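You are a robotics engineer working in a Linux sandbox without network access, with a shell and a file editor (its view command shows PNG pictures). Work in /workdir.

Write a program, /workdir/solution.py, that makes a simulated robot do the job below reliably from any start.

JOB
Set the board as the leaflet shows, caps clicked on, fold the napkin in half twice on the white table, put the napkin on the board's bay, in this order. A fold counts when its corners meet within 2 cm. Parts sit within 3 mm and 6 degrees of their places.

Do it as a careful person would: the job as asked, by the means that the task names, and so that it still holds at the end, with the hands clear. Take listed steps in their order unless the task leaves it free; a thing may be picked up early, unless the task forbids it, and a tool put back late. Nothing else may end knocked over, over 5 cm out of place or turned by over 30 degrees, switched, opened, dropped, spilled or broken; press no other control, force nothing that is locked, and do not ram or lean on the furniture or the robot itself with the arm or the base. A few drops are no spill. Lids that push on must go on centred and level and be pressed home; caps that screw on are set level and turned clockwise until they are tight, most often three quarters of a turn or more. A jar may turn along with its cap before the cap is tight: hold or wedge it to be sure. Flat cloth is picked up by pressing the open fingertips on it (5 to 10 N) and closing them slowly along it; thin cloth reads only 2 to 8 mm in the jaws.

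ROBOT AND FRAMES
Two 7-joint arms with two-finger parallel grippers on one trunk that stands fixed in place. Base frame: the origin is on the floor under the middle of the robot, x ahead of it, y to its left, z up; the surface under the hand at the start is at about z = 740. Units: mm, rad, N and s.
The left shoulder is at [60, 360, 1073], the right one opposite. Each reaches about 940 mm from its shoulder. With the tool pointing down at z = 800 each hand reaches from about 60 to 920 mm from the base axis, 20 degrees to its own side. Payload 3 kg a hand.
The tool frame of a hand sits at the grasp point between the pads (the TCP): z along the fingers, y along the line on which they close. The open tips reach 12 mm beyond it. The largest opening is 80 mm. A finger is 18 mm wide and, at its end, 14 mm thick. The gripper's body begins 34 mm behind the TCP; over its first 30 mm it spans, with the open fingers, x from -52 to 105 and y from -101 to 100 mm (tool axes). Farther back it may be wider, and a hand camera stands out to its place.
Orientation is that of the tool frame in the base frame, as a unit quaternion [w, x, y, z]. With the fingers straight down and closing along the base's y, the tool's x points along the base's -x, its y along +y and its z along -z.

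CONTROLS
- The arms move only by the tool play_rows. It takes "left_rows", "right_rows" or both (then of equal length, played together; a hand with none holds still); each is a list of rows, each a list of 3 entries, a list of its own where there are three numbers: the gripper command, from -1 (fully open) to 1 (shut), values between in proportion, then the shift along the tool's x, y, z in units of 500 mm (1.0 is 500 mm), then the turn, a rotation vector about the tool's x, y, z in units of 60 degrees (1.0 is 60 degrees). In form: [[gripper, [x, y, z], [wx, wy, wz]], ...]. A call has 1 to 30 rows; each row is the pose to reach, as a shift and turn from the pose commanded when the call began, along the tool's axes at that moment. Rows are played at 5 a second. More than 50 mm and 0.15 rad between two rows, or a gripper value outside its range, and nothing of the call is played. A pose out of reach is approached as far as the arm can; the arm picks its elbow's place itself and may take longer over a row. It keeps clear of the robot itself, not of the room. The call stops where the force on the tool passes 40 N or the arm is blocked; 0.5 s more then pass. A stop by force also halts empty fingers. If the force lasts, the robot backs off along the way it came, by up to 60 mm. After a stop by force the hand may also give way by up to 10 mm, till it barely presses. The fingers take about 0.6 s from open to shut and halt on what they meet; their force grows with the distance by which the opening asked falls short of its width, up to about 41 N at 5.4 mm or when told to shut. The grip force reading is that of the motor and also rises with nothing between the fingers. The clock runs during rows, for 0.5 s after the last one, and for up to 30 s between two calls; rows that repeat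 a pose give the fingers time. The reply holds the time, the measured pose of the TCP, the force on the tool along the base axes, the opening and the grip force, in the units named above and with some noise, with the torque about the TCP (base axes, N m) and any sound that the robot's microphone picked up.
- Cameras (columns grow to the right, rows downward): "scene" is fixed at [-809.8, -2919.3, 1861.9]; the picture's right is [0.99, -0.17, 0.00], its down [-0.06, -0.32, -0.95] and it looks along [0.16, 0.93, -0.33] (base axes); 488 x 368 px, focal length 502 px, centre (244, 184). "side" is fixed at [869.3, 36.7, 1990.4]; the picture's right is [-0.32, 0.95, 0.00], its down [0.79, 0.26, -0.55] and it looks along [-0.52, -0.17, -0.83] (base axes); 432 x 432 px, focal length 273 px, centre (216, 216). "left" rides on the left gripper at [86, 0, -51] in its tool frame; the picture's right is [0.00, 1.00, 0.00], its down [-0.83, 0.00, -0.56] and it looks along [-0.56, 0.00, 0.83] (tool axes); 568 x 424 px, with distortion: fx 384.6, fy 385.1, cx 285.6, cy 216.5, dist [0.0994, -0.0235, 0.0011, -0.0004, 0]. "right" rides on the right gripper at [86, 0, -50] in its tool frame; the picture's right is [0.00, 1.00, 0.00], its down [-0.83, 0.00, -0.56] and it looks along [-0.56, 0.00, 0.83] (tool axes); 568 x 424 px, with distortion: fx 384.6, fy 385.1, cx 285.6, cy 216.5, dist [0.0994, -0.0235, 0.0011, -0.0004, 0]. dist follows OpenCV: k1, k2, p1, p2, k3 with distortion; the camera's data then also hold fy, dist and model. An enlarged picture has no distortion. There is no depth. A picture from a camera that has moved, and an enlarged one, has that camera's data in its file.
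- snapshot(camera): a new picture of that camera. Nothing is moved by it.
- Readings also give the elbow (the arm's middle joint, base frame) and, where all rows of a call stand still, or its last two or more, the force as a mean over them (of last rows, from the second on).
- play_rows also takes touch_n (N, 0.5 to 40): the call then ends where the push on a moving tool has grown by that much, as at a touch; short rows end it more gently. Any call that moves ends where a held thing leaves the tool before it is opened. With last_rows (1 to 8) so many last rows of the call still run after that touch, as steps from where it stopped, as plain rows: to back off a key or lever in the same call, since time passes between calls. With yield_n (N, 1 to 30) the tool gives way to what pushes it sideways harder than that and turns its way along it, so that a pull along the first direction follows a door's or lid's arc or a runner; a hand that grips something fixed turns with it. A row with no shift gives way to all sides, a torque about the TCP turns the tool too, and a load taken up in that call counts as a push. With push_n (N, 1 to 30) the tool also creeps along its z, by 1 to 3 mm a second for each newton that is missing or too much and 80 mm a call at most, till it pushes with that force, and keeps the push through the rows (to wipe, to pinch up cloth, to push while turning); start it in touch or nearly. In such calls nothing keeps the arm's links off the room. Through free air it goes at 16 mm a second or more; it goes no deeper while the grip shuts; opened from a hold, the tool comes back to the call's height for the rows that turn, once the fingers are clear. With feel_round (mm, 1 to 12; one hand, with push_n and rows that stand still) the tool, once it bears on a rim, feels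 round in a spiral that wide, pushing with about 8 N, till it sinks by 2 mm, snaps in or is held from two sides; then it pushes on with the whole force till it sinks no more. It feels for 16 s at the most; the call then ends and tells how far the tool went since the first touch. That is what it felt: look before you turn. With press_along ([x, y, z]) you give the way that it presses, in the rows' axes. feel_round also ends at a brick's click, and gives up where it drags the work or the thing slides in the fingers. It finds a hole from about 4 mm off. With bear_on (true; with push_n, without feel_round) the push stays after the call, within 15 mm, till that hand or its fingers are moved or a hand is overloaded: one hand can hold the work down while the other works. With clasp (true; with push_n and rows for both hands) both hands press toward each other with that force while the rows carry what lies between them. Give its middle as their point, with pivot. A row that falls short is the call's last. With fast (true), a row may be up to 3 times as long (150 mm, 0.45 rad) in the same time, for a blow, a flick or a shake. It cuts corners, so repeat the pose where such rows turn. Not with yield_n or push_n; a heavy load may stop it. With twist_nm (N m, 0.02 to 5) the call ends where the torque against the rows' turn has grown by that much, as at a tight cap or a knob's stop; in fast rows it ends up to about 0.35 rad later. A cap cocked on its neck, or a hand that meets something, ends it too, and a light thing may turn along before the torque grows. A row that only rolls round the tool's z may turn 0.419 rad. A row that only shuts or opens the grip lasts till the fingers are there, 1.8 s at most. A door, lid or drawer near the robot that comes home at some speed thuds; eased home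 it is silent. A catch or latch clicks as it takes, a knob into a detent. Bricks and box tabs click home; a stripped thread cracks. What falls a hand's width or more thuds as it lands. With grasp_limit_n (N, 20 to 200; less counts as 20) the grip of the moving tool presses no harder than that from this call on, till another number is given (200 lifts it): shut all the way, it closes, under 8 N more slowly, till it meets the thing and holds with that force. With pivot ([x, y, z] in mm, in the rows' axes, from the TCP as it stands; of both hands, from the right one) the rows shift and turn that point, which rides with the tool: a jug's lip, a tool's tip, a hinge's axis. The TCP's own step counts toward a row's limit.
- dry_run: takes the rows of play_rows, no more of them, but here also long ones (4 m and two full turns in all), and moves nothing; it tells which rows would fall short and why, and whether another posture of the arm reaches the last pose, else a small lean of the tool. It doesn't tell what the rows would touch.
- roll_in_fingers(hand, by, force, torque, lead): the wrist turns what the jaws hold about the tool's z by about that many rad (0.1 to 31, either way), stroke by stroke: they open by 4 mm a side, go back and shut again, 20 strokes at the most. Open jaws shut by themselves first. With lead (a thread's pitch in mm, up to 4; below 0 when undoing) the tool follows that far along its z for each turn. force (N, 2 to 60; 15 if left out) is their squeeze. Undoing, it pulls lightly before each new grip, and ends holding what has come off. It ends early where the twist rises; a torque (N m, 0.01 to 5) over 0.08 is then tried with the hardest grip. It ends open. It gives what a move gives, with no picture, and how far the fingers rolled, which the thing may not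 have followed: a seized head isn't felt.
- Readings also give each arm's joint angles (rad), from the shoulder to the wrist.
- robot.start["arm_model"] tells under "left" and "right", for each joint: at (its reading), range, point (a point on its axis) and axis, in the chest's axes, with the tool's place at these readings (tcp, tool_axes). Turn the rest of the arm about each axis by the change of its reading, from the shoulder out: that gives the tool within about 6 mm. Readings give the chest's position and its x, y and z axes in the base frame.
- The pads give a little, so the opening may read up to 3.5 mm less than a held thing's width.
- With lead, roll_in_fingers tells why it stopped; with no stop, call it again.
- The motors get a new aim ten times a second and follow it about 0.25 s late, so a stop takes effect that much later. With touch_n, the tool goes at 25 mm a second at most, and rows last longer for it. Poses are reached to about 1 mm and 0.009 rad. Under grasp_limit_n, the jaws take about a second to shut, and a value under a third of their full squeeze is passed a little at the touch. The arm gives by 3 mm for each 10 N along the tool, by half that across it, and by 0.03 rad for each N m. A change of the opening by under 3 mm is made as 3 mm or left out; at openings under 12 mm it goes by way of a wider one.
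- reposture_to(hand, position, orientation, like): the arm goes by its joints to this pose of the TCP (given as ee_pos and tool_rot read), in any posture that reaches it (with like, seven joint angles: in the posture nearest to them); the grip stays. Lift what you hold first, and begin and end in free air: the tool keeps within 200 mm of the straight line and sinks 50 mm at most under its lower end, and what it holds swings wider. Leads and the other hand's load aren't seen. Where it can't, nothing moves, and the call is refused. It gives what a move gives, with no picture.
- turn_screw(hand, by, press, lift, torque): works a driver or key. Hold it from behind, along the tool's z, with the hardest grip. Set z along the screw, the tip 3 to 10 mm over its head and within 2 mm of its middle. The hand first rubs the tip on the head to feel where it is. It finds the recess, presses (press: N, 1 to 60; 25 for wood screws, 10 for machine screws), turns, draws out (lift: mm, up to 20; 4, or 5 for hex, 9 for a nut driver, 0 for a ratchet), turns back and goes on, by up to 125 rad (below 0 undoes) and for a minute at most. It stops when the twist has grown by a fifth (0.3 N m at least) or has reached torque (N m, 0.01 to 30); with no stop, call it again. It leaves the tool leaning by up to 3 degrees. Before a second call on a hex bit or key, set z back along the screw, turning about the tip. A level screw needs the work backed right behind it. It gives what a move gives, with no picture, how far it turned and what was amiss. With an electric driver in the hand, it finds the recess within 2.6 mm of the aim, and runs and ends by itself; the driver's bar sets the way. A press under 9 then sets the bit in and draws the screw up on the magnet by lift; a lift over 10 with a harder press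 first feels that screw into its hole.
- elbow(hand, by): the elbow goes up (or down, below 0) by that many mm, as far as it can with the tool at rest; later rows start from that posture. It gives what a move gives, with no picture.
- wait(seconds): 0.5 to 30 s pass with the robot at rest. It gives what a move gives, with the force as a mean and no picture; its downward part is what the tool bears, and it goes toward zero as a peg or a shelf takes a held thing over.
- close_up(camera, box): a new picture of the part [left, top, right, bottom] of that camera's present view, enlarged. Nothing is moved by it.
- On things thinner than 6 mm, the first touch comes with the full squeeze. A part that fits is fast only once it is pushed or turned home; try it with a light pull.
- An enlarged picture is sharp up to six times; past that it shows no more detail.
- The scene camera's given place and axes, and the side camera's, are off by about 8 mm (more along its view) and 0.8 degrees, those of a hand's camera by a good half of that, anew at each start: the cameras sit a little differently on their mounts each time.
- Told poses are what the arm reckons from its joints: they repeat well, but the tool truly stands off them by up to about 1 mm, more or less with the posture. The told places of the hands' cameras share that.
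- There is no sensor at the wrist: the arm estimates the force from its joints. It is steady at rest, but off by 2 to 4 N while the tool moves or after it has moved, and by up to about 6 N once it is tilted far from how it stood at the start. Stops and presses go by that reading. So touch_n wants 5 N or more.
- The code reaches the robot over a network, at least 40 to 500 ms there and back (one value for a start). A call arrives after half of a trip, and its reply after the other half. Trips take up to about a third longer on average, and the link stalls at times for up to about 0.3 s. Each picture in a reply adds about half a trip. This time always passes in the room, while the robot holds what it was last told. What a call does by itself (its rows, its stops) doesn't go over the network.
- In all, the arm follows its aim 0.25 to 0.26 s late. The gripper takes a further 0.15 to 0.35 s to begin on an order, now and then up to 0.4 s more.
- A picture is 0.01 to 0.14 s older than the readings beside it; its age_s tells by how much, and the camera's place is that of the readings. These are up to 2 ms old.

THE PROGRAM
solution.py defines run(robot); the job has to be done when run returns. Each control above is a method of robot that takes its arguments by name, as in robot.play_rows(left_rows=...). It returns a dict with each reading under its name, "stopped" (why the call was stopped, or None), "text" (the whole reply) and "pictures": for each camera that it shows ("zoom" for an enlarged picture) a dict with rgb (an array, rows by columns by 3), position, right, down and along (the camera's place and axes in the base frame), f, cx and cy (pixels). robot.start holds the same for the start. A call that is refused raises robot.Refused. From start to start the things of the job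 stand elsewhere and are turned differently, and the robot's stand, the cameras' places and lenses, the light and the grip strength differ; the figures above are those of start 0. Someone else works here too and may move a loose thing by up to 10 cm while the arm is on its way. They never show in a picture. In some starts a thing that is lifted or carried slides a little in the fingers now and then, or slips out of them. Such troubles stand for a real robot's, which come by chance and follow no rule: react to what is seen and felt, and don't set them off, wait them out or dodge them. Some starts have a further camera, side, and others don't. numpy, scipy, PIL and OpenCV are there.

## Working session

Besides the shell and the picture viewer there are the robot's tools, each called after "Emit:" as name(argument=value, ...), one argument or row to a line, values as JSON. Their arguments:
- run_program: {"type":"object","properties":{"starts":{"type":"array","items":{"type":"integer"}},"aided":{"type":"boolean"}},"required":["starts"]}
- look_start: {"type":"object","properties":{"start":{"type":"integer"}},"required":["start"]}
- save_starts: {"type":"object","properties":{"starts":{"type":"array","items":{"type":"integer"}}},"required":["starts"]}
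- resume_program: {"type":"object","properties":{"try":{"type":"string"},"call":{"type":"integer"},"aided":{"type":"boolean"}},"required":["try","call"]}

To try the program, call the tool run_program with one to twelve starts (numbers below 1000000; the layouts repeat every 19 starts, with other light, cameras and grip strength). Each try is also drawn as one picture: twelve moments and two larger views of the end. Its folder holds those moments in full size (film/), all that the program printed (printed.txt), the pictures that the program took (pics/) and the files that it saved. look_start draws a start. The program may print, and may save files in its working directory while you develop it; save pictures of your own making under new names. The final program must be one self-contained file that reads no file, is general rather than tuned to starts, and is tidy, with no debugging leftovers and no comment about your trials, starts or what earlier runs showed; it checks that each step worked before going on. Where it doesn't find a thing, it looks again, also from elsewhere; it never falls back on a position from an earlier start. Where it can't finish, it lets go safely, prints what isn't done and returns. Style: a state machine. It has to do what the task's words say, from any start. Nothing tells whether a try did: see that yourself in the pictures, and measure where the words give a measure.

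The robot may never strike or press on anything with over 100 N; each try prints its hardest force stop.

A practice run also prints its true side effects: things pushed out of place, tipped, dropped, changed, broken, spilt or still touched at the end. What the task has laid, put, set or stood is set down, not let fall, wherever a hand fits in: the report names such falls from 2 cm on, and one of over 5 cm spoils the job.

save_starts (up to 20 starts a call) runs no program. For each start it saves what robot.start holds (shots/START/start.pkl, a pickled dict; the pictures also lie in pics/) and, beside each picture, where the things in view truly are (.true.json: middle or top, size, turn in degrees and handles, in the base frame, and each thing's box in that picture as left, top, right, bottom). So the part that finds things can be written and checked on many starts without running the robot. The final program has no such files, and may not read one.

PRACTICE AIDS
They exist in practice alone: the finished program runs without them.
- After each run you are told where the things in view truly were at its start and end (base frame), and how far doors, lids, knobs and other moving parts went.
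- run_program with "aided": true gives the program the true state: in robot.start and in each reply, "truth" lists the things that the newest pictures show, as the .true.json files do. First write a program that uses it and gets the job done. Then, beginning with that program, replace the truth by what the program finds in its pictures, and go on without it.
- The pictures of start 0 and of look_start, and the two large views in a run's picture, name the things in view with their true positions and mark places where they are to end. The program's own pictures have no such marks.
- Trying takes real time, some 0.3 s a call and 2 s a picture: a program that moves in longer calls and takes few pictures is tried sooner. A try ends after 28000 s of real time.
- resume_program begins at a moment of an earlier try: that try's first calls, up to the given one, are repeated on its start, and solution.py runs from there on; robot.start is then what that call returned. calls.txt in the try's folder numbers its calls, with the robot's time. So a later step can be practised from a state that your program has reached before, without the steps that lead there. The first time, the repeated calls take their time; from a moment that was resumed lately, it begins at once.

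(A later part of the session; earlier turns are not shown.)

```bash
cd /workdir/src; cat 30_board.py 40_parts.py
```

```text
# ---------------------------------------------------------------- the board

BOARD_HALF = vec(167.5, 105.0)
BOARD_TOP = TABLE + 21.5
BAY = (-160.0, 30.4, 97.4)
BAY_MIDDLE = vec(-65.0, 0.0)
BAY_FLOOR = TABLE + 13
RECESS_FLOOR = TABLE + 13
RECESSES = {"cup": (125.0, -62.0, 27.0), "glass": (125.0, 65.0, 28.0),
            "dish": (66.0, 5.0, 22.6), "atomiser": (57.7, -74.0, 11.3)}


def on_board(board, x, y, z=BOARD_TOP):
    """A point given in the axes of the board, whose pose is (x, y, heading)."""
    return vec(board[0], board[1], z) + turn("z", board[2]) @ vec(x, y, 0)


def in_board_axes(board, points):
    return (points[..., :2] - board[:2]) @ turn("z", board[2])[:2, :2]


def ground(board, points):
    """The height of the table or the board under the points."""
    x, y = np.moveaxis(in_board_axes(board, points), -1, 0)
    sunk = (x > BAY[0]) & (x < BAY[1]) & (abs(y) < BAY[2])
    on_it = (abs(x) < BOARD_HALF[0]) & (abs(y) < BOARD_HALF[1])
    return np.where(sunk, BAY_FLOOR, np.where(on_it, BOARD_TOP, TABLE))


def board_edges(board, eye):
    """Points and tangents of the board's edges in its own axes, and which are on its outline."""
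    a, b = BOARD_HALF
    eye = turn("z", -board[2]) @ (eye - vec(board[0], board[1], 0))
    outer = [(a, -b), (a, b), (-a, b), (-a, -b)]
    inner = [(BAY[1], -BAY[2]), (BAY[1], BAY[2]), (BAY[0], BAY[2]), (BAY[0], -BAY[2])]
    side_shows = [eye[0] > a, eye[1] > b, eye[0] < -a, eye[1] < -b]
    points, tangents = [], []
    steps = np.linspace(0.03, 0.97, 40)[:, None]
    for corners in (outer, inner):
        for i in range(4):
            z = TABLE + 0.5 if corners is outer and side_shows[i] else BOARD_TOP
            start, end = vec(*corners[i], z), vec(*corners[(i + 1) % 4], z)
            points.append(start + steps * (end - start))
            tangents.append(np.tile(unit(end - start), (len(steps), 1)))
    angles = np.linspace(0, 2 * np.pi, 40, endpoint=False)
    outward = np.stack([np.cos(angles), np.sin(angles), 0 * angles], 1)
    for x, y, radius in RECESSES.values():
        points.append(vec(x, y, BOARD_TOP) + radius * outward)
        tangents.append(np.cross(UP, outward))
    points = np.concatenate(points)
    return points, np.concatenate(tangents), np.arange(len(points)) < 4 * len(steps)


def to_base(board, points):
    return points @ turn("z", board[2]).T + vec(board[0], board[1], 0)


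def search_board(views):
    """The rough pose of a dark oblong of the board's size on a light ground, and how well it shows."""
    step = 4.0
    xs, ys = np.arange(50, 1150, step), np.arange(-800, 800, step)
    total, count = 0.0, 0.0
    for view in views:
        red, green, blue = np.moveaxis(cv2.GaussianBlur(view.rgb, (0, 0), 1.5), -1, 0)
        cloth = (red > 1.7 * green) & (green < 1.12 * blue)
        shade = np.log(np.where(cloth, np.percentile(green, 90), green) + 10)
        shade, valid = view.flat(np.float32(shade), xs, ys, BOARD_TOP - 4)
        total, count = total + shade * valid, count + valid
    known = np.float32(count > 0)
    shade = np.float32(total / np.maximum(count, 1))
    offsets = grid(span(220, step), span(220, step))
    side = len(span(220, step))
    best = (-1.0, None)
    for angle in span(30, 3):
        local = offsets @ turn("z", angle)[:2, :2]
        contrasts = []
        for axis, sign in ((0, 1), (0, -1), (1, 1), (1, -1)):
            out = sign * local[:, axis] - BOARD_HALF[axis]
            beside = abs(local[:, 1 - axis]) < BOARD_HALF[1 - axis]
            means = []
            for band in ((out > 3) & (out < 16), (out < -3) & (out > -16)):
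                kernel = np.float32(band & beside).reshape(side, side) / (band & beside).sum()
                seen = cv2.filter2D(known, -1, kernel)
                means.append(np.where(seen > 0.4, cv2.filter2D(shade, -1, kernel) / np.maximum(seen, 0.4), np.nan))
            contrasts.append(np.tanh(np.nan_to_num(means[0] - means[1])))
        score = np.mean(contrasts, 0)
        i, j = np.unravel_index(score.argmax(), score.shape)
        if score[i, j] > best[0]:
            best = (float(score[i, j]), vec(xs[i], ys[j], angle))
    return best[1], best[0]


def rising_edges(view, points, tangents, reach):
    """For each point of the board's edges: the strongest dark-to-light step outward, within reach."""
    pixels, normals = view.normals(points, tangents)
    outward = view.project(points + 0.2 * np.cross(tangents, UP)) - pixels
    normals = normals * np.sign((normals * outward).sum(1))[:, None]
    offsets = span(np.ceil(reach) + 1, 0.5)
    lines = pixels[:, None] + normals[:, None] * offsets[:, None]
    sideways = np.stack([-normals[:, 1], normals[:, 0]], 1)[:, None]
    grey = cv2.GaussianBlur(view.rgb.mean(2), (0, 0), 0.7)
    values = np.mean([sample(grey, lines + k * sideways) for k in span(2, 1)], 0)
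    rise = values[:, 2:] - values[:, :-2]
    rows, peak = np.arange(len(rise)), rise[:, 1:-1].argmax(1) + 1
    before, top, after = (rise[rows, peak + k] for k in (-1, 0, 1))
    shift = offsets[peak + 1] + 0.25 * (before - after) / np.minimum(before - 2 * top + after, -1e-6)
    good = view.shows(pixels) & (top >= before) & (top >= after) & (top > 0.08 * values.mean(1) + 1)
    return (pixels + normals * shift[:, None])[good], normals[good], good


def fit_board(views, board, mount=None, reaches=(14, 6, 3, 1.5, 1)):
    """Fit the board's pose to its edges, and with a first guess of it the camera's mount too.

    Returns the pose, the mount and the share of the edge points in view that fit.
    """
    guess = np.r_[board, [] if mount is None else mount]
    start = guess.copy()
    slack = vec(100, 100, 30, 10, 10, 18, 25, 25, 25, 20)[:len(guess)]
    share = 0.0
    for reach in reaches:
        matches, in_view = [], 0
        for view in views:
            points, tangents, outline = board_edges(guess, view.eye)
            if reach > 4:
                points, tangents = points[outline], tangents[outline]
            placed = to_base(guess, points)
            pixels_per_mm = view.focal[0] / (view.eye[2] - BOARD_TOP)
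            found, normals, good = rising_edges(
                view, placed, tangents @ turn("z", guess[2]).T, max(2, reach * pixels_per_mm))
            matches.append((view, points[good], found, normals, pixels_per_mm))
            in_view += view.shows(view.project(placed)).sum()

        def misses(values):
            out = []
            for view, points, found, normals, pixels_per_mm in matches:
                if mount is not None:
                    view.remount(values[3:])
                out.append(((view.project(to_base(values, points)) - found) * normals).sum(1) / pixels_per_mm)
            return np.concatenate(out)

        def costs(values, scale=max(0.2, reach / 8)):
            scaled = misses(values) / scale
            return np.r_[np.sign(scaled) * np.sqrt(np.log1p(scaled ** 2)), 3 * (values - start) / slack]

        guess = least_squares(costs, guess).x
        share = (abs(misses(guess)) < 0.7).sum() / max(in_view, 30)
    return guess[:3], guess[3:], share


# ---------------------------------------------------------------- the parts

# Colours after white balance: ranges of hue, saturation and value.
COLOURS = {
    "copper": [((3, 22), (0.54, 1), (0.04, 2))],
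    "olive": [((62, 78), (0.42, 1), (0.08, 0.9))],
    "liquid": [((47, 66), (0.12, 0.36), (0.5, 1.3))],
    "green": [((80, 165), (0.2, 1), (0.08, 0.9))],
    "gold": [((34, 50), (0.5, 1), (0.12, 2)), ((36, 85), (0.15, 1), (1.1, 2.5))],
    "wood": [((17, 32), (0.3, 0.68), (0.15, 1.05))],
    "black": [((-60, 300), (0, 0.22), (0, 0.55))],
    "red": [((-25, 2), (0.25, 1), (0.06, 1.2))],
}


@dataclass
class Part:
    """A solid of revolution, measured from the middle of its foot."""
    name: str
    profile: list       # (radius, height) up its outside
    rings: list         # (radius, height) of the circles that show as edges
    patches: list       # (colour, height, radius) of discs that show that colour from above
    grip_height: float
    host: str = ""      # the part that takes it, if not a recess of the board
    seat_z: float = RECESS_FLOOR        # height of its foot when it is home
    depth: float = 8.5                  # how far it sinks into its seat
    click_force: float = 0.0
    clear: bool = False
    least_match: float = 0.28           # below this, what a close picture shows is not the part
    slants: tuple = (0.0,)              # by how much its axis rises when it lies

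    @property
    def height(self):
        return self.profile[-1][1]

    @property
    def radius(self):
        return max(r for r, _ in self.profile)

    @property
    def steady(self):
        """The lean from which it surely comes back to stand."""
        return 0.55 * np.degrees(np.arctan2(self.profile[0][0], 0.55 * self.height))

    def radius_at(self, height):
        radii, heights = np.transpose(self.profile)
        return np.interp(height, heights, radii, left=0, right=0)

    def resting(self, axis):
        """The place with that axis in which it touches the level 0, with its middle over the origin."""
        radii, heights = np.transpose(self.profile)
        rise = (radii * norm(axis[:2]) - (heights - self.height / 2) * axis[2]).max()
        return Place(rise * UP - self.height / 2 * axis, axis)

    def resting_places(self, headings):
        lying = [turn("z", a) @ turn("y", -slant)[:, 0] for a in headings for slant in self.slants]
        return [self.resting(axis) for axis in [UP, -UP] + lying]


@dataclass
class Place:
    """Where a part's foot is, and which way its top points."""
    foot: np.ndarray
    axis: np.ndarray

    def point(self, height):
        return self.foot + height * self.axis

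    @property
    def upright(self):
        return self.axis[2] > 0.99


# In the leaflet's order.
PARTS = {part.name: part for part in [
    Part("cup", [(26, 0), (28, 42)], [(25.3, 0.5), (27.9, 42), (26.4, 42)], [("copper", 42, 24)], 30,
         slants=(2.7,)),
    Part("carafe", [(20.3, 0), (20.3, 47), (8.5, 67), (8.5, 88)], [(20.4, 2), (18.5, 45.5), (8.4, 88), (6.5, 88)],
         [("liquid", 44.5, 16)], 78, host="cup", seat_z=RECESS_FLOOR + 4, depth=38, clear=True),
    Part("stopper", [(5, 0), (6, 2), (6, 12), (11, 12.1), (11, 22), (9, 24)],
         [(5.3, 0.4), (11, 12.1), (11, 22), (9, 24)], [("wood", 23, 9)], 20,
         host="carafe", seat_z=RECESS_FLOOR + 81, depth=12, click_force=26, least_match=0.2,
         slants=(0.0, 26.3)),
    Part("glass", [(27, 0), (27, 2), (3.5, 8), (3.5, 55), (19, 65), (29, 87), (29, 112)],
         [(28.7, 112.2), (27.5, 112.2), (26.8, 1)], [], 98, clear=True),
    Part("dish", [(21.6, 0), (21.6, 6), (24, 27)], [(23.9, 27), (20.6, 0.6)], [("olive", 20, 13)], 25),
    Part("atomiser", [(10.3, 0), (10.3, 58), (7.5, 58.1), (7.5, 67), (5, 67.1), (5, 77)],
         [(10.3, 0), (10.3, 14.4), (10.3, 46.4), (10.3, 57.4), (7.5, 58.1), (7.5, 65.9), (5, 75.9)],
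         [("gold", 70, 4), ("green", 54, 10)], 49),
    Part("cap", [(10.4, 0), (10.4, 23), (9.4, 24)], [(8.2, 0), (10.4, 0.8), (10.4, 23.5), (9.4, 24.5)],
         [("gold", 22, 9)], 19, host="atomiser", seat_z=RECESS_FLOOR + 58, depth=19, click_force=15),
]}


def colour_mask(view, white, colour):
    hsv = cv2.cvtColor(np.float32(cv2.GaussianBlur(view.rgb, (0, 0), 0.8) / white), cv2.COLOR_RGB2HSV)
    hsv[..., 0] = (hsv[..., 0] + 60) % 360 - 60
    masks = [cv2.inRange(hsv, *map(tuple, np.float64(ranges).T)) for ranges in COLOURS[colour]]
    return np.float32(np.any(masks, 0))


def table_colour(views, board):
    """The colour in which a camera shows the white table round the board."""
    colours = []
    for view in views:
        points, tangents, outline = board_edges(board, view.eye)
        pixels = view.project(to_base(board, (points + 14 * np.cross(tangents, UP))[outline]))
        colours.append(sample(view.rgb, pixels)[view.shows(pixels)])
    colours = np.concatenate(colours)
    return np.median(colours[colours[:, 1] >= np.median(colours[:, 1])], 0)


def contour(part, foot, axis, eye):
    """Points and tangents of the part's edges and outline as seen from eye, relative to its foot."""
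    rise = (eye - foot) @ axis
    flat = eye - foot - rise * axis
    front = unit(flat + vec(1e-6, 2e-6, 0))
    side = np.cross(axis, front)
    points, tangents = [], []
    for radius, height in part.rings:
        angles = np.linspace(0, 2 * np.pi, int(20 + 1.5 * radius), endpoint=False)[:, None]
        outward = np.cos(angles) * front + np.sin(angles) * side
        points.append(radius * outward + height * axis)
        tangents.append(np.cross(axis, outward))
    for (r0, h0), (r1, h1) in zip(part.profile, part.profile[1:]):
        cosine = (r0 + (r1 - r0) / (h1 - h0) * (rise - h0)) / max(norm(flat), 1e-6)
        count = int((h1 - h0) * norm(flat) / norm(eye - foot) / (3 if part.clear else 2))
        if abs(cosine) < 0.9 and count:
            for sign in (-1, 1):
                outward = cosine * front + sign * np.sqrt(1 - cosine ** 2) * side
                start, end = r0 * outward + h0 * axis, r1 * outward + h1 * axis
                points.append(start + (np.arange(count)[:, None] + 0.5) / count * (end - start))
                tangents.append(np.tile(unit(end - start), (count, 1)))
    points, tangents = np.concatenate(points), np.concatenate(tangents)
    if part.clear:
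        return points, tangents
    rays = points[:, None] + unit(eye - foot - points)[:, None] * np.geomspace(1, 80, 24)[:, None]
    heights = rays @ axis
    hidden = (norm(rays - heights[..., None] * axis) < part.radius_at(heights) - 0.3).any(1)
    return points[~hidden], tangents[~hidden]


def match(view, part, foot, axis, shifts, blur, most=400):
    """How well the part's contour matches the picture for each shift of it; blur is in mm."""
    points, tangents = (a[::1 + len(a) // most] for a in contour(part, foot, axis, view.eye))
    pixels_per_mm = view.scale(foot + axis * part.height / 2)
    strength, seen = view.edge_strength(foot + shifts[:, None] + points, tangents, blur * pixels_per_mm)
    return strength.sum(1) / np.maximum(seen.sum(1), 0.6 * len(points))


def fit_place(view, part, foot, axis=UP, reach=6.0, finest=0.1):
    """Slide the part's contour over the table to where it matches best. Returns the foot and the match."""
    while True:
        step = reach / 6
        shifts = grid(span(reach, step), span(reach, step), [0])
        scores = match(view, part, foot, axis, shifts, max(0.6 * step, 0.2))
        foot = foot + shifts[scores.argmax()]
        if step <= finest:
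            return foot, float(scores.max())
        reach = 1.8 * step


def fit_pose(views, part, foot, axis, shifts, turns, pivot, doubt=0.02):
    """Move the part's contour to where it matches the pictures best.

    It may be shifted by about each of the vectors in shifts, and turned round pivot by about each of the
    rotation vectors in turns (degrees); doubt is the loss in match that going so far costs.
    Returns the foot, the axis and the match.
    """
    moves = np.array([[*shift, 0, 0, 0] for shift in shifts] + [[0, 0, 0, *np.radians(t)] for t in turns])
    noise = np.random.default_rng(0).standard_normal((14, 300, len(moves)))
    noise[:, 0] = 0
    mean, spread = np.zeros(len(moves)), np.eye(len(moves))

    def moved(amounts, points):
        change = np.atleast_2d(amounts @ moves)
        turned = Rotation.from_rotvec(change[:, 3:]).as_matrix()
        return pivot + change[:, None, :3] + (points - pivot) @ turned.transpose(0, 2, 1), turned

    for draws in noise:
        trials = mean + draws @ spread.T
        (there,), (turned,) = moved(mean, foot[None])
        scores = 0.0
        for view in views:
            points, tangents = contour(part, there[0], turned @ axis, view.eye)
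            placed, turnings = moved(trials, foot + points @ turned)
            pixels = view.project(placed)
            blur = min(6.0, 0.3 * np.median(norm(pixels - pixels[0])))
            strength, seen = view.edge_strength(placed, tangents @ turned @ turnings.transpose(0, 2, 1), blur)
            scores = scores + strength.sum(1) / max(seen[0].sum(), 0.3 * len(points)) / len(views)
        best = trials[np.argsort(doubt * (trials ** 2).sum(1) - scores)[:30]]
        spread = np.linalg.cholesky(0.7 * np.cov(best.T) + 0.3 * spread @ spread.T)
        mean = best.mean(0)
    (there,), (turned,) = moved(mean, foot[None])
    return there[0], turned @ axis, float(scores[0])


def disc(radius, step):
    offsets = grid(span(np.ceil(radius / step) * step, step), span(np.ceil(radius / step) * step, step))
    inside = np.float32(norm(offsets) <= radius)
    side = int(np.sqrt(len(inside)))
    return inside.reshape(side, side) / inside.sum()


def likeness(view, white, part, xs, ys, z):
    """For each place on a grid: how much a part standing there at height z agrees with the picture's colours."""
    step = xs[1] - xs[0]
    if not part.patches:
        radius, height = np.mean(part.rings[:2], 0)
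        shade = np.log(view.rgb[..., 1] + 10)
        width = 2 * int(max(2, 1.5 * view.focal[0] / (view.eye[2] - z - height))) + 1
        lines = cv2.morphologyEx(shade, cv2.MORPH_BLACKHAT, np.ones((width, width)))
        lines, valid = view.flat(cv2.dilate(np.tanh(5 * lines), np.ones((3, 3))), xs, ys, z + height)
        angles = np.linspace(0, 2 * np.pi, 200)
        half = int(radius / step) + 2
        ring = np.zeros((2 * half + 1, 2 * half + 1), np.float32)
        ring[tuple(np.int32(np.round(half + radius / step * vec(np.cos(angles), np.sin(angles)))))] = 1
        lines = lines * valid
        return cv2.filter2D(lines, -1, ring / ring.sum()) - cv2.filter2D(lines, -1, disc(radius + 10, step))
    score = 1.0
    for colour, height, radius in part.patches:
        mask, valid = view.flat(colour_mask(view, white, colour), xs, ys, z + height)
        mask = mask * valid
        share = cv2.filter2D(mask, -1, disc(radius, step))
        around = cv2.filter2D(mask, -1, disc(2 * part.radius + 20, step))
        score = score * np.maximum(share - around, 0)
    return score ** (1 / len(part.patches))


def sightings(view, white, part, xs, ys, z=TABLE):
    """Likely places of a standing part in one picture, as (score, foot)."""
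    scores = cv2.GaussianBlur(np.float32(likeness(view, white, part, xs, ys, z)), (0, 0), 0.7)
    peaks = np.argwhere((scores == cv2.dilate(scores, np.ones((13, 13)))) & (scores > 0.12))
    found = []
    for i, j in sorted(peaks, key=lambda p: -scores[tuple(p)])[:5]:
        foot, fit = fit_place(view, part, vec(xs[i], ys[j], z), reach=9.0, finest=0.5)
        found.append((float(scores[i, j]) * fit, foot))
    return found


def tint(views, white, part, middles):
    """How much of the part's own colours the pictures show at these points (0 to 1)."""
    if not part.patches:
        return np.ones(len(middles))
    shares = []
    for view in views:
        mask = np.max([colour_mask(view, white, colour) for colour, _, _ in part.patches], 0)
        if part.patches[0][0] == "wood":
            yellow = np.maximum(view.rgb @ np.float32(vec(0, 1, -1) / white), 0)
            mask = mask * (cv2.blur(yellow, (5, 5)) > 1.4 * cv2.blur(yellow, (121, 121)))
        size = 1 + int(0.7 * max(part.radius, part.height / 2) * view.scale(middles.mean(0)))
        shares.append(sample(cv2.blur(mask, (2 * size, 2 * size)), view.project(middles)))
    return np.minimum(5 * np.min(shares, 0), 1)


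def settled(part, place, board):
    """The place as it must be if the part rests freely on the table or the board; None if it does not."""
    middle = place.point(part.height / 2)
    rest = max(part.resting_places([heading(place.axis)]), key=lambda rest: rest.axis @ place.axis)
    rest = Place(rest.foot + vec(*middle[:2], ground(board, middle)), rest.axis)
    alike = rest.axis @ place.axis > (0.99 if part.height > 25 else 0.97)
    return rest if alike and norm(rest.point(part.height / 2) - middle) < 4 else None


def right_way_round(view, cap, place):
    """Evidence that the cap points as believed: its shut end looks plain, its mouth does not."""
    mouth_shows = (view.eye - place.foot) @ place.axis < 0
    end = place.point(0 if mouth_shows else cap.height)
    offsets = np.concatenate([circle(place.axis, radius) for radius in (2, 4, 6, 8, 8.7)])
    shade = sample(np.log(view.rgb[..., :2].sum(2) + 20), view.project(end + offsets))
    low, high = np.percentile(shade - offsets @ np.linalg.lstsq(offsets, shade, rcond=1e-6)[0], (10, 85))
    return min(high - low - 0.38, 0.3) * (1 if mouth_shows else -1)


def scan(views, white, part, board, near, reach):
    """Likely places of a part that may stand or lie anywhere near a point, as (match, place), best first."""
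    step = max(2.5, part.radius / 5)
    spots = vec(*near[:2], 0) + grid(span(reach, step), span(reach, step), [0])
    spots[:, 2] = ground(board, spots)
    tints = tint(views, white, part, spots + min(part.radius, part.height / 2) * UP)
    tints[norm(spots - on_board(board, *RECESSES["atomiser"][:2])) < 12] = 0    # that hole looks like a small part
    spots, tints = spots[tints > 0.3], tints[tints > 0.3]
    rough = []
    for tile in np.unique(spots[:, :2] // 70, axis=0):
        inside = (spots[:, :2] // 70 == tile).all(1)
        middle = spots[inside].mean(0)
        for rest in part.resting_places(range(0, 360, 15)):
            scores = tints[inside] * np.mean([match(view, part, middle + rest.foot, rest.axis, spots[inside] - middle,
                                                    0.55 * step, 48) for view in views], 0)
            rough.append((scores.max(), Place(spots[inside][scores.argmax()] + rest.foot, rest.axis)))
    rough.sort(key=lambda guess: -guess[0])
    tried, found = [], []
    for _, place in rough:
        middle = place.point(part.height / 2)
        if len(tried) < 14 and not any(norm(middle - m) < part.radius and place.axis @ a > 0.8 for m, a in tried):
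            tried.append((middle, place.axis))
            turns = np.linalg.svd(place.axis[None])[2][1:] * 8
            foot, axis, score = fit_pose(views, part, place.foot, place.axis, np.eye(3) * 3, turns, middle, 0.004)
            rest = settled(part, Place(foot, axis), board)
            found.append((score, rest) if rest else (0.8 * score, Place(foot, axis)))
    return sorted(found, key=lambda guess: -guess[0])
```

```bash
cd /workdir/src; cat 50_room.py 60_cloth.py 70_work.py 90_job.py
```

```text
# ---------------------------------------------------------------- keeping clear

LEAFLET_WIDTH = 420.0


@dataclass
class Obstacle:
    """An upright oblong with rounded corners; with no size of its own it is a cylinder."""
    middle: np.ndarray
    top: float
    half: tuple = (0.0, 0.0)
    angle: float = 0.0
    radius: float = 0.0
    caution: float = 1.0    # the share of the usual margin that is kept from it

    def beside(self, points):
        local = abs((points[..., :2] - self.middle[:2]) @ turn("z", self.angle)[:2, :2]) - self.half
        return norm(np.maximum(local, 0)) + np.minimum(local.max(-1), 0) - self.radius

    def distance(self, points):
        return np.maximum(self.beside(points), points[..., 2] - self.top) / self.caution

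    def lift(self, points, margin):
        """How far each point must rise to pass it."""
        margin = margin * self.caution
        return np.where(self.beside(points) < margin, self.top + margin - points[..., 2], -np.inf)


def board_obstacles(board):
    blocks = [(0, 0, BAY_FLOOR, BOARD_HALF), (99, 0, BOARD_TOP, (68.5, 105)), (-164, 0, BOARD_TOP, (4, 105)),
              (0, 101, BOARD_TOP, (167, 4)), (0, -101, BOARD_TOP, (167, 4))]
    return [Obstacle(on_board(board, x, y), top, half, board[2], caution=0.5) for x, y, top, half in blocks]


def part_obstacles(part, place):
    """Cylinders that hold a part; if it stands, one for each stretch of it that is wider than all above."""
    if not place.upright:
        points = [place.point(height) for height in np.linspace(0, part.height, 5)]
        return [Obstacle(point, point[2] + part.radius, radius=part.radius) for point in points]
    found, widest = [], 0.0
    for (r0, _), (r1, top) in reversed(list(zip(part.profile, part.profile[1:]))):
        if max(r0, r1) > widest:
            widest = max(r0, r1)
            found.append(Obstacle(place.foot, place.foot[2] + top, radius=widest))
    return found


def hand_points(opening):
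    """Points on the gripper's fingers, body, camera and wrist, in the tool's axes."""
    points = [grid([-9, 0, 9], vec(-1, 1) * (opening / 2 + out), [z])
              for z, thick in ((12, 14), (-5, 14), (-22, 26)) for out in (2, thick)]
    points += [grid([-half, 0, half], span(101, 101 / 8), [z]) for z, half in ((-34, 20), (-60, 26), (-95, 31))]
    points += [grid([-52, -38], [-17, 0, 17], [-42, -78]), grid([74, 91, 108], [-13, 0, 13], [-43, -78]),
               grid([40, 57], [0], [-75]), grid([0], [-95, 95], [-120, -155])]
    points += [55 * level(angle)[None] + vec(0, 0, z) for angle in range(0, 360, 30) for z in (-105, -170, -240)]
    return np.concatenate(points)


def clearance(points, obstacles):
    """The least distance from the obstacles of each set of points (the last axis but one)."""
    return np.min([obstacle.distance(points).min(-1) for obstacle in obstacles], 0)


def carried(points, poses):
    """Points in the tool's axes, at each of the poses."""
    return np.array([pose[:3] + points @ axes_of(pose).T for pose in poses])


def route(hand, start, goal, points, obstacles, slope):
    """Poses that take the hand over the obstacles as low as is safe, climbing no steeper than slope."""
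    routes = []
    for back in (0, 60, 130):
        corners = [shifted(pose, (-back, 0, 0)) for pose in (start, goal)] if back else []
        poses = np.array([start] + in_steps({hand: start}, {hand: corners + [goal]}, 19)[0][hand])
        placed = carried(points, poses)
        least = poses[:, 2] + np.max([obstacle.lift(placed, 24).max(-1) for obstacle in obstacles], 0)
        least[[0, -1]] = np.maximum(least[[0, -1]], (start[2], goal[2]))
        way = np.r_[0, np.cumsum(norm(np.diff(poses[:, :2], axis=0)))]
        poses[:, 2] = (least - slope * abs(way[:, None] - way)).max(1)
        routes.append((poses[:, 2].max() + 0.6 * back + 20 * max(strain(hand, pose, 0) for pose in poses), poses))
    poses = min(routes, key=lambda way: way[0])[1]
    bends = [i for i in range(1, len(poses) - 1) if norm(poses[i - 1] - 2 * poses[i] + poses[i + 1]) > 0.5]
    return [poses[0], *poses[bends], poses[-1], goal]


def coloured_obstacles(views, whites, colour, xs, ys, top, least_area):
    """Low things of one colour lying on the table, each as an oblong."""
    votes, seen = 0.0, 0.0
    for view, white in zip(views, whites):
        mask, valid = view.flat(colour_mask(view, white, colour), xs, ys, (TABLE + top) / 2)
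        votes, seen = votes + mask * valid, seen + valid
    step = xs[1] - xs[0]
    mask = cv2.morphologyEx(np.uint8(votes > 0.6 * seen), cv2.MORPH_OPEN, np.ones((int(16 / step),) * 2))
    obstacles = []
    for outline in cv2.findContours(mask, cv2.RETR_EXTERNAL, cv2.CHAIN_APPROX_NONE)[0]:
        if cv2.contourArea(outline) * step ** 2 > least_area:
            middle, size, angle = cv2.minAreaRect(np.float32(np.c_[xs[outline[:, 0, 1]], ys[outline[:, 0, 0]]]))
            obstacles.append(Obstacle(vec(*middle), top, tuple(vec(*size) / 2), angle))
    return obstacles


def leaflet_foot(views, board):
    """The middle and heading of the long dark line on which the leaflet stands behind the board, or None."""
    step = 2.0
    xs, ys = board[0] + np.arange(100, 560, step), board[1] + span(460, step)
    votes, seen = 0.0, 0.0
    for view in views:
        lines = cv2.morphologyEx(np.log(view.rgb[..., 1] + 10), cv2.MORPH_BLACKHAT, np.ones((7, 7)))
        lines, valid = view.flat(cv2.dilate(np.tanh(5 * lines), np.ones((3, 3))), xs, ys, TABLE + 1)
        votes, seen = votes + lines * valid, seen + valid
    lines = np.float32(votes / np.maximum(seen, 1))
    angles, aheads, asides = span(16, 0.5), np.arange(BOARD_HALF[0] + 20, 440, step), span(440, step)
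    local = grid(aheads, asides).reshape(len(aheads), len(asides), 2)
    places = np.array([board[:2] + local @ turn("z", angle)[:2, :2].T for angle in angles])
    cells = (places - vec(xs[0], ys[0])) / step
    scores = np.array([cv2.blur(sample(lines, cell[..., ::-1]), (int(LEAFLET_WIDTH / step) + 1, 1)) for cell in cells])
    scores[:, :, abs(asides) > 200] = 0
    by_distance = scores.max((0, 2))
    if by_distance.max() < 0.35:
        return None
    nearest = int(np.argmax(by_distance > 0.75 * by_distance.max()))
    k, i, j = np.unravel_index(scores[:, nearest:nearest + 4].argmax(), scores[:, nearest:nearest + 4].shape)
    return vec(*places[k, nearest + i, j], angles[k])


def leaflet_obstacles(foot, spare):
    """A leaflet is a tent, 265 high, that leans back from its foot."""
    middle = vec(*foot[:2], 0) + 96 * level(foot[2])
    return [Obstacle(middle, TABLE + 265 * (i + 1) / 8, (99 - 12 * i, LEAFLET_WIDTH / 2 + spare), foot[2])
            for i in range(8)]


# ---------------------------------------------------------------- the napkin

NAPKIN = 261.0
HANG = 103.5                # how far the napkin hangs below fingers that hold its middle
TIPS_DOWN = TABLE + 13      # height of the grasp point with the fingertips on flat cloth


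@dataclass
class Outline:
    """The napkin's border as seen from above, and the least oblong round it."""
    border: np.ndarray
    middle: np.ndarray
    angle: float
    size: np.ndarray
    area: float = 0.0
    whole: bool = False

    def point(self, x, y, z=TABLE):
        """A point given in the oblong's axes."""
        return vec(*self.middle[:2], z) + turn("z", self.angle) @ vec(x, y, 0)

    def corner(self, direction):
        """The corner that points in a direction, counted from the oblong's x axis."""
        outward = level(self.angle + direction)
        depth = self.border @ outward[:2]
        return vec(*self.border[depth > depth.max() - 1].mean(0), TABLE) + 1.5 * outward

    def fits(self, size, tolerance):
        return bool((abs(self.size - size) < tolerance).all() and self.area > 0.8 * self.size.prod())


def napkin_outline(views, white, near, z, angle):
    """The outline of the red cloth near a point, with the oblong's axes nearest to that angle; or None."""
    xs, ys = near[0] + span(330, 1), near[1] + span(400, 1)
    red, seen = 0.0, 0.0
    for view in views:
        mask, valid = view.flat(colour_mask(view, white, "red"), xs, ys, z)
        red, seen = red + mask * valid, seen + valid
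    mask = cv2.morphologyEx(np.uint8(red > 0.55 * seen), cv2.MORPH_OPEN, np.ones((3, 3)))
    mask = cv2.morphologyEx(mask, cv2.MORPH_CLOSE, np.ones((5, 5)))
    borders = cv2.findContours(mask, cv2.RETR_EXTERNAL, cv2.CHAIN_APPROX_NONE)[0]
    cells = max(borders, key=cv2.contourArea, default=None)
    if cells is None or cv2.contourArea(cells) < 3000:
        return None
    rows, columns = cells[:, 0, 1], cells[:, 0, 0]
    whole = bool(cv2.erode(np.uint8(seen > 0), np.ones((7, 7)), borderValue=0)[rows, columns].all())
    border = np.c_[xs[rows], ys[columns]]
    angle += (cv2.minAreaRect(np.float32(border))[2] - angle + 45) % 90 - 45
    axes = turn("z", angle)[:2, :2]
    low, high = (border @ axes).min(0), (border @ axes).max(0)
    return Outline(border, vec(*axes @ (low + high) / 2, TABLE), angle, high - low + 1, cv2.contourArea(cells), whole)


def lies_as_seen(view, white, outline):
    """Whether a close picture shows the napkin within the outline that was found before."""
    points = outline.middle + grid(span(220, 3), span(220, 3), [3])
    depth = np.array([cv2.pointPolygonTest(np.float32(outline.border[::8]), tuple(p[:2]), True) for p in points])
    pixels = view.project(points)
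    telling = view.shows(pixels) & (abs(depth) > 7) & (abs(depth) < 25)
    red = sample(colour_mask(view, white, "red"), pixels[telling]) > 0.5
    return bool(np.sum(red != (depth[telling] > 0)) <= 0.25 * len(red))


# ---------------------------------------------------------------- the workplace

class Workplace:
    """What is known of the table, and the states that find it out. A state returns the next state."""

    def __init__(self, robot):
        self.arms = Arms(robot)
        self.mounts = {hand: np.zeros(7) for hand in HANDS}
        self.whites = {}
        self.board = None
        self.surveyed = False
        self.fixed = []         # what stands about and is no part of the job
        self.places = {}        # where each part is known to be
        self.lost = {}          # where each missing part was last
        self.home = []          # the parts that are in their places
        self.napkin = None
        self.tries = Counter()

    def obstacles(self, without=None):
        found = [Obstacle(vec(0, 0), TABLE, radius=5000, caution=0.5)] + self.fixed
        if self.board is not None:
            found += board_obstacles(self.board)
        if self.napkin:
            found.append(Obstacle(self.napkin.middle, TABLE + 35, self.napkin.size / 2, self.napkin.angle))
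        for name, place in self.places.items():
            if name != without:
                found += part_obstacles(PARTS[name], place)
        return found + [Obstacle(point, BOARD_TOP + PARTS[name].height, radius=130)
                        for name, point in self.lost.items() if name != without]

    def park(self, hand):
        if norm(self.arms.pose(hand)[:2] - PARKED[hand][:2]) > 30:
            self.arms.move(hand, *route(hand, self.arms.pose(hand), PARKED[hand], hand_points(OPEN), self.obstacles(), 0))

    def travel(self, hand, goal):
        """Take the empty hand up as far as need be, across, and down to the goal."""
        self.park(other(hand))
        self.arms.openings[hand] = OPEN
        self.arms.move(hand, *route(hand, self.arms.pose(hand), goal, hand_points(OPEN), self.obstacles(), 0), goal)

    def view(self, hand, box=None):
        return View(self.arms.picture(hand, box), self.mounts[hand])

    def look_from(self, hand, pose):
        self.travel(hand, pose)
        self.arms.settle(hand)
        return self.view(hand)

    def look(self, hand, point, height, yaw=0.0):
        """A picture of a point of the table from that height, as steeply as the arm can reach."""
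        poses = []
        for tilt in range(-25, 26, 5):
            eye = vec(*point[:2], TABLE + height) - height * np.tan(np.radians(CAMERA_SLANT + tilt - 4)) * level(yaw)
            poses.append(pose_of(eye - axes_of(pose_of(eye, yaw, tilt)) @ CAMERA, yaw, tilt))
        return self.look_from(hand, min(poses, key=lambda pose: strain(hand, pose, 30) + pose[4] / 100))

    def find_board(self):
        arms = self.arms
        for hand in HANDS:
            arms.move(hand, at_height(arms.pose(hand), max(arms.pose(hand)[2], 1060)))
        arms.follow({hand: [at_height(PARKED[hand], 1080)] for hand in HANDS})
        pictures = []
        for points in ([(450, -150), (690, -100)], [(450, 200), (690, 200)], [(450, -450), (690, -450)]):
            pictures += [self.look(nearer_hand(point), point, 440).picture for point in points]
            views = [View(picture, np.zeros(7)) for picture in pictures]
            rough, score = search_board(views)
            if score > 0.35 and fit_board(views[-2:], rough, np.zeros(7))[2] > 0.5:
                self.board = rough
                return self.calibrate
        raise Failed("the board is not to be seen")

    def calibrate(self):
        """Find how each hand's camera sits, from pictures of the board taken from all round."""
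        for hand, side in (("left", 1), ("right", -1)):
            middle = on_board(self.board, -30, 40 * side, TABLE + 190)
            views = [self.look(hand, on_board(self.board, -60, 30 * side), 380)]
            for angle in (-130, -40, 50):
                views.append(self.look_from(hand, pose_of(middle, arm_heading(hand, middle) + side * angle)))
            views.append(self.look(hand, on_board(self.board, 70, 0), 290))
            board, mount, share = fit_board(views, self.board, np.zeros(7))
            if share < 0.55:
                raise Failed(f"the {hand} camera does not agree with the board")
            self.board, self.mounts[hand] = board, mount
            self.whites[hand] = table_colour(views, board)
        return self.survey

    def search_area(self):
        return self.board[0] + np.arange(-230, 400, 1.5), self.board[1] + np.arange(-300, 640, 1.5)

    def survey(self):
        """Find the loose parts and what else stands on the table."""
        hands, views = [], []
        for name in self.home:
            self.places[name] = self.seat_of(PARTS[name])
        rounds = [[("right", -70, -120), ("right", 160, -120), ("right", 190, 60),
                   ("left", 180, 220), ("left", 160, 440), ("left", -70, 320)],
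                  [("left", 60, 330), ("left", 280, 330), ("left", -100, 500), ("left", 250, 560),
                   ("right", 40, -220), ("right", 280, -200), ("right", -160, -220)]]
        for stops, height in zip(rounds, (420, 370)):
            for hand, x, y in stops:
                hands.append(hand)
                views.append(self.look(hand, on_board(self.board, x, y), height))
            whites = [self.whites[hand] for hand in hands]
            if all([self.spot(part, views, whites) for part in PARTS.values() if part.name not in self.home]):
                break
        xs, ys = self.search_area()
        foot, spare = leaflet_foot(views, self.board), 12
        if foot is None:
            farthest = [p.foot[0] + 45 for p in self.places.values() if abs(p.foot[1] - self.board[1] - 25) < 200]
            foot, spare = vec(max([self.board[0] + 200, *farthest]), self.board[1] + 55, 0), 55
        bottles = Obstacle(on_board(self.board, 0, -800), TABLE + 108, (600, 490), self.board[2])
        self.fixed = leaflet_obstacles(foot, spare) + leaflet_obstacles(vec(*on_board(self.board, 295, -520)[:2], 0), 5) + [bottles]
        self.fixed += coloured_obstacles(views, whites, "green", xs, ys, TABLE + 35, 3000)
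        self.fixed += coloured_obstacles(views, whites, "black", xs[xs > self.board[0] - 190],
                                         ys[ys > self.board[1] + 110], TABLE + 12, 2000)
        self.surveyed = True
        return self.choose

    def spot(self, part, views, whites):
        """Note where a loose part stands, if the pictures show it."""
        found = []
        for view, white in zip(views, whites):
            for score, foot in sightings(view, white, part, *self.search_area()):
                off_board = (abs(in_board_axes(self.board, foot)) > BOARD_HALF + 5).any()
                if score > 0.1 and off_board and not self.taken(view, part, Place(foot, UP)):
                    found.append((score, foot))
        if found:
            self.places[part.name] = Place(max(found, key=lambda sighting: sighting[0])[1], UP)
        return bool(found)

    def taken(self, view, part, place):
        """Whether what shows at that place is the atomiser's gilt top rather than the cap."""
        if part.name != "cap" or "atomiser" not in self.places:
            return False
        top = self.places["atomiser"].point(68)
        return norm(view.project(place.point(part.height / 2)) - view.project(top)) < 16 * view.scale(top)

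    def lose(self, part, near):
        self.places.pop(part.name, None)
        self.lost[part.name] = near


# ---------------------------------------------------------------- the job

class Job(Setting, Folding):
    """The state machine."""
    P = dict(over=1, ins=36, f=14, z=794, most=8, w1=52)

    def run(self):
        state = self.find_board
        while state:
            try:
                state = state()
            except Exception as trouble:
                print(f"{state.__name__}: {trouble}")
                self.tries["trouble"] += 1
                self.tries[str(trouble)] += 1
                self.stuck = self.stuck or self.tries["trouble"] > 20 or self.tries[str(trouble)] > 5
                self.slipped = isinstance(trouble, Dropped)
                state = self.recover if self.tries["trouble"] < 25 else self.report

    stuck = slipped = False

    def recover(self):
        """After a trouble: get rid of what is held, rise, and take the job up again where it stands."""
        arms = self.arms
        if self.held is not None:
            hand = self.plan.hand
            if not self.slipped and arms.width(hand) > 4:
                return self.put_back
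            self.lose(self.part, in_base_axes(self.held, arms.pose(hand)).foot)
            self.held = None
        for hand in HANDS:
            if arms.pose(hand)[2] < TABLE + 170:
                arms.grip(hand, *[min(OPEN, max(arms.openings[hand], arms.width(hand) + 12))] * 2)
                arms.shift(hand, 60 * UP, step=12)
        if self.stuck:
            return self.finish
        if not self.surveyed:
            return self.find_board
        return self.look_at_napkin if self.napkin and "napkin" not in self.home else self.choose

    def finish(self):
        for hand in HANDS:
            self.arms.openings[hand] = OPEN
            self.park(hand)
        return self.report

    def report(self):
        undone = [name for name in [*PARTS, "napkin"] if name not in self.home]
        print(f"Not done: {', '.join(undone)}." if undone else "The board is set and the napkin lies in its bay.")


def run(robot):
    Job(robot).run()
```

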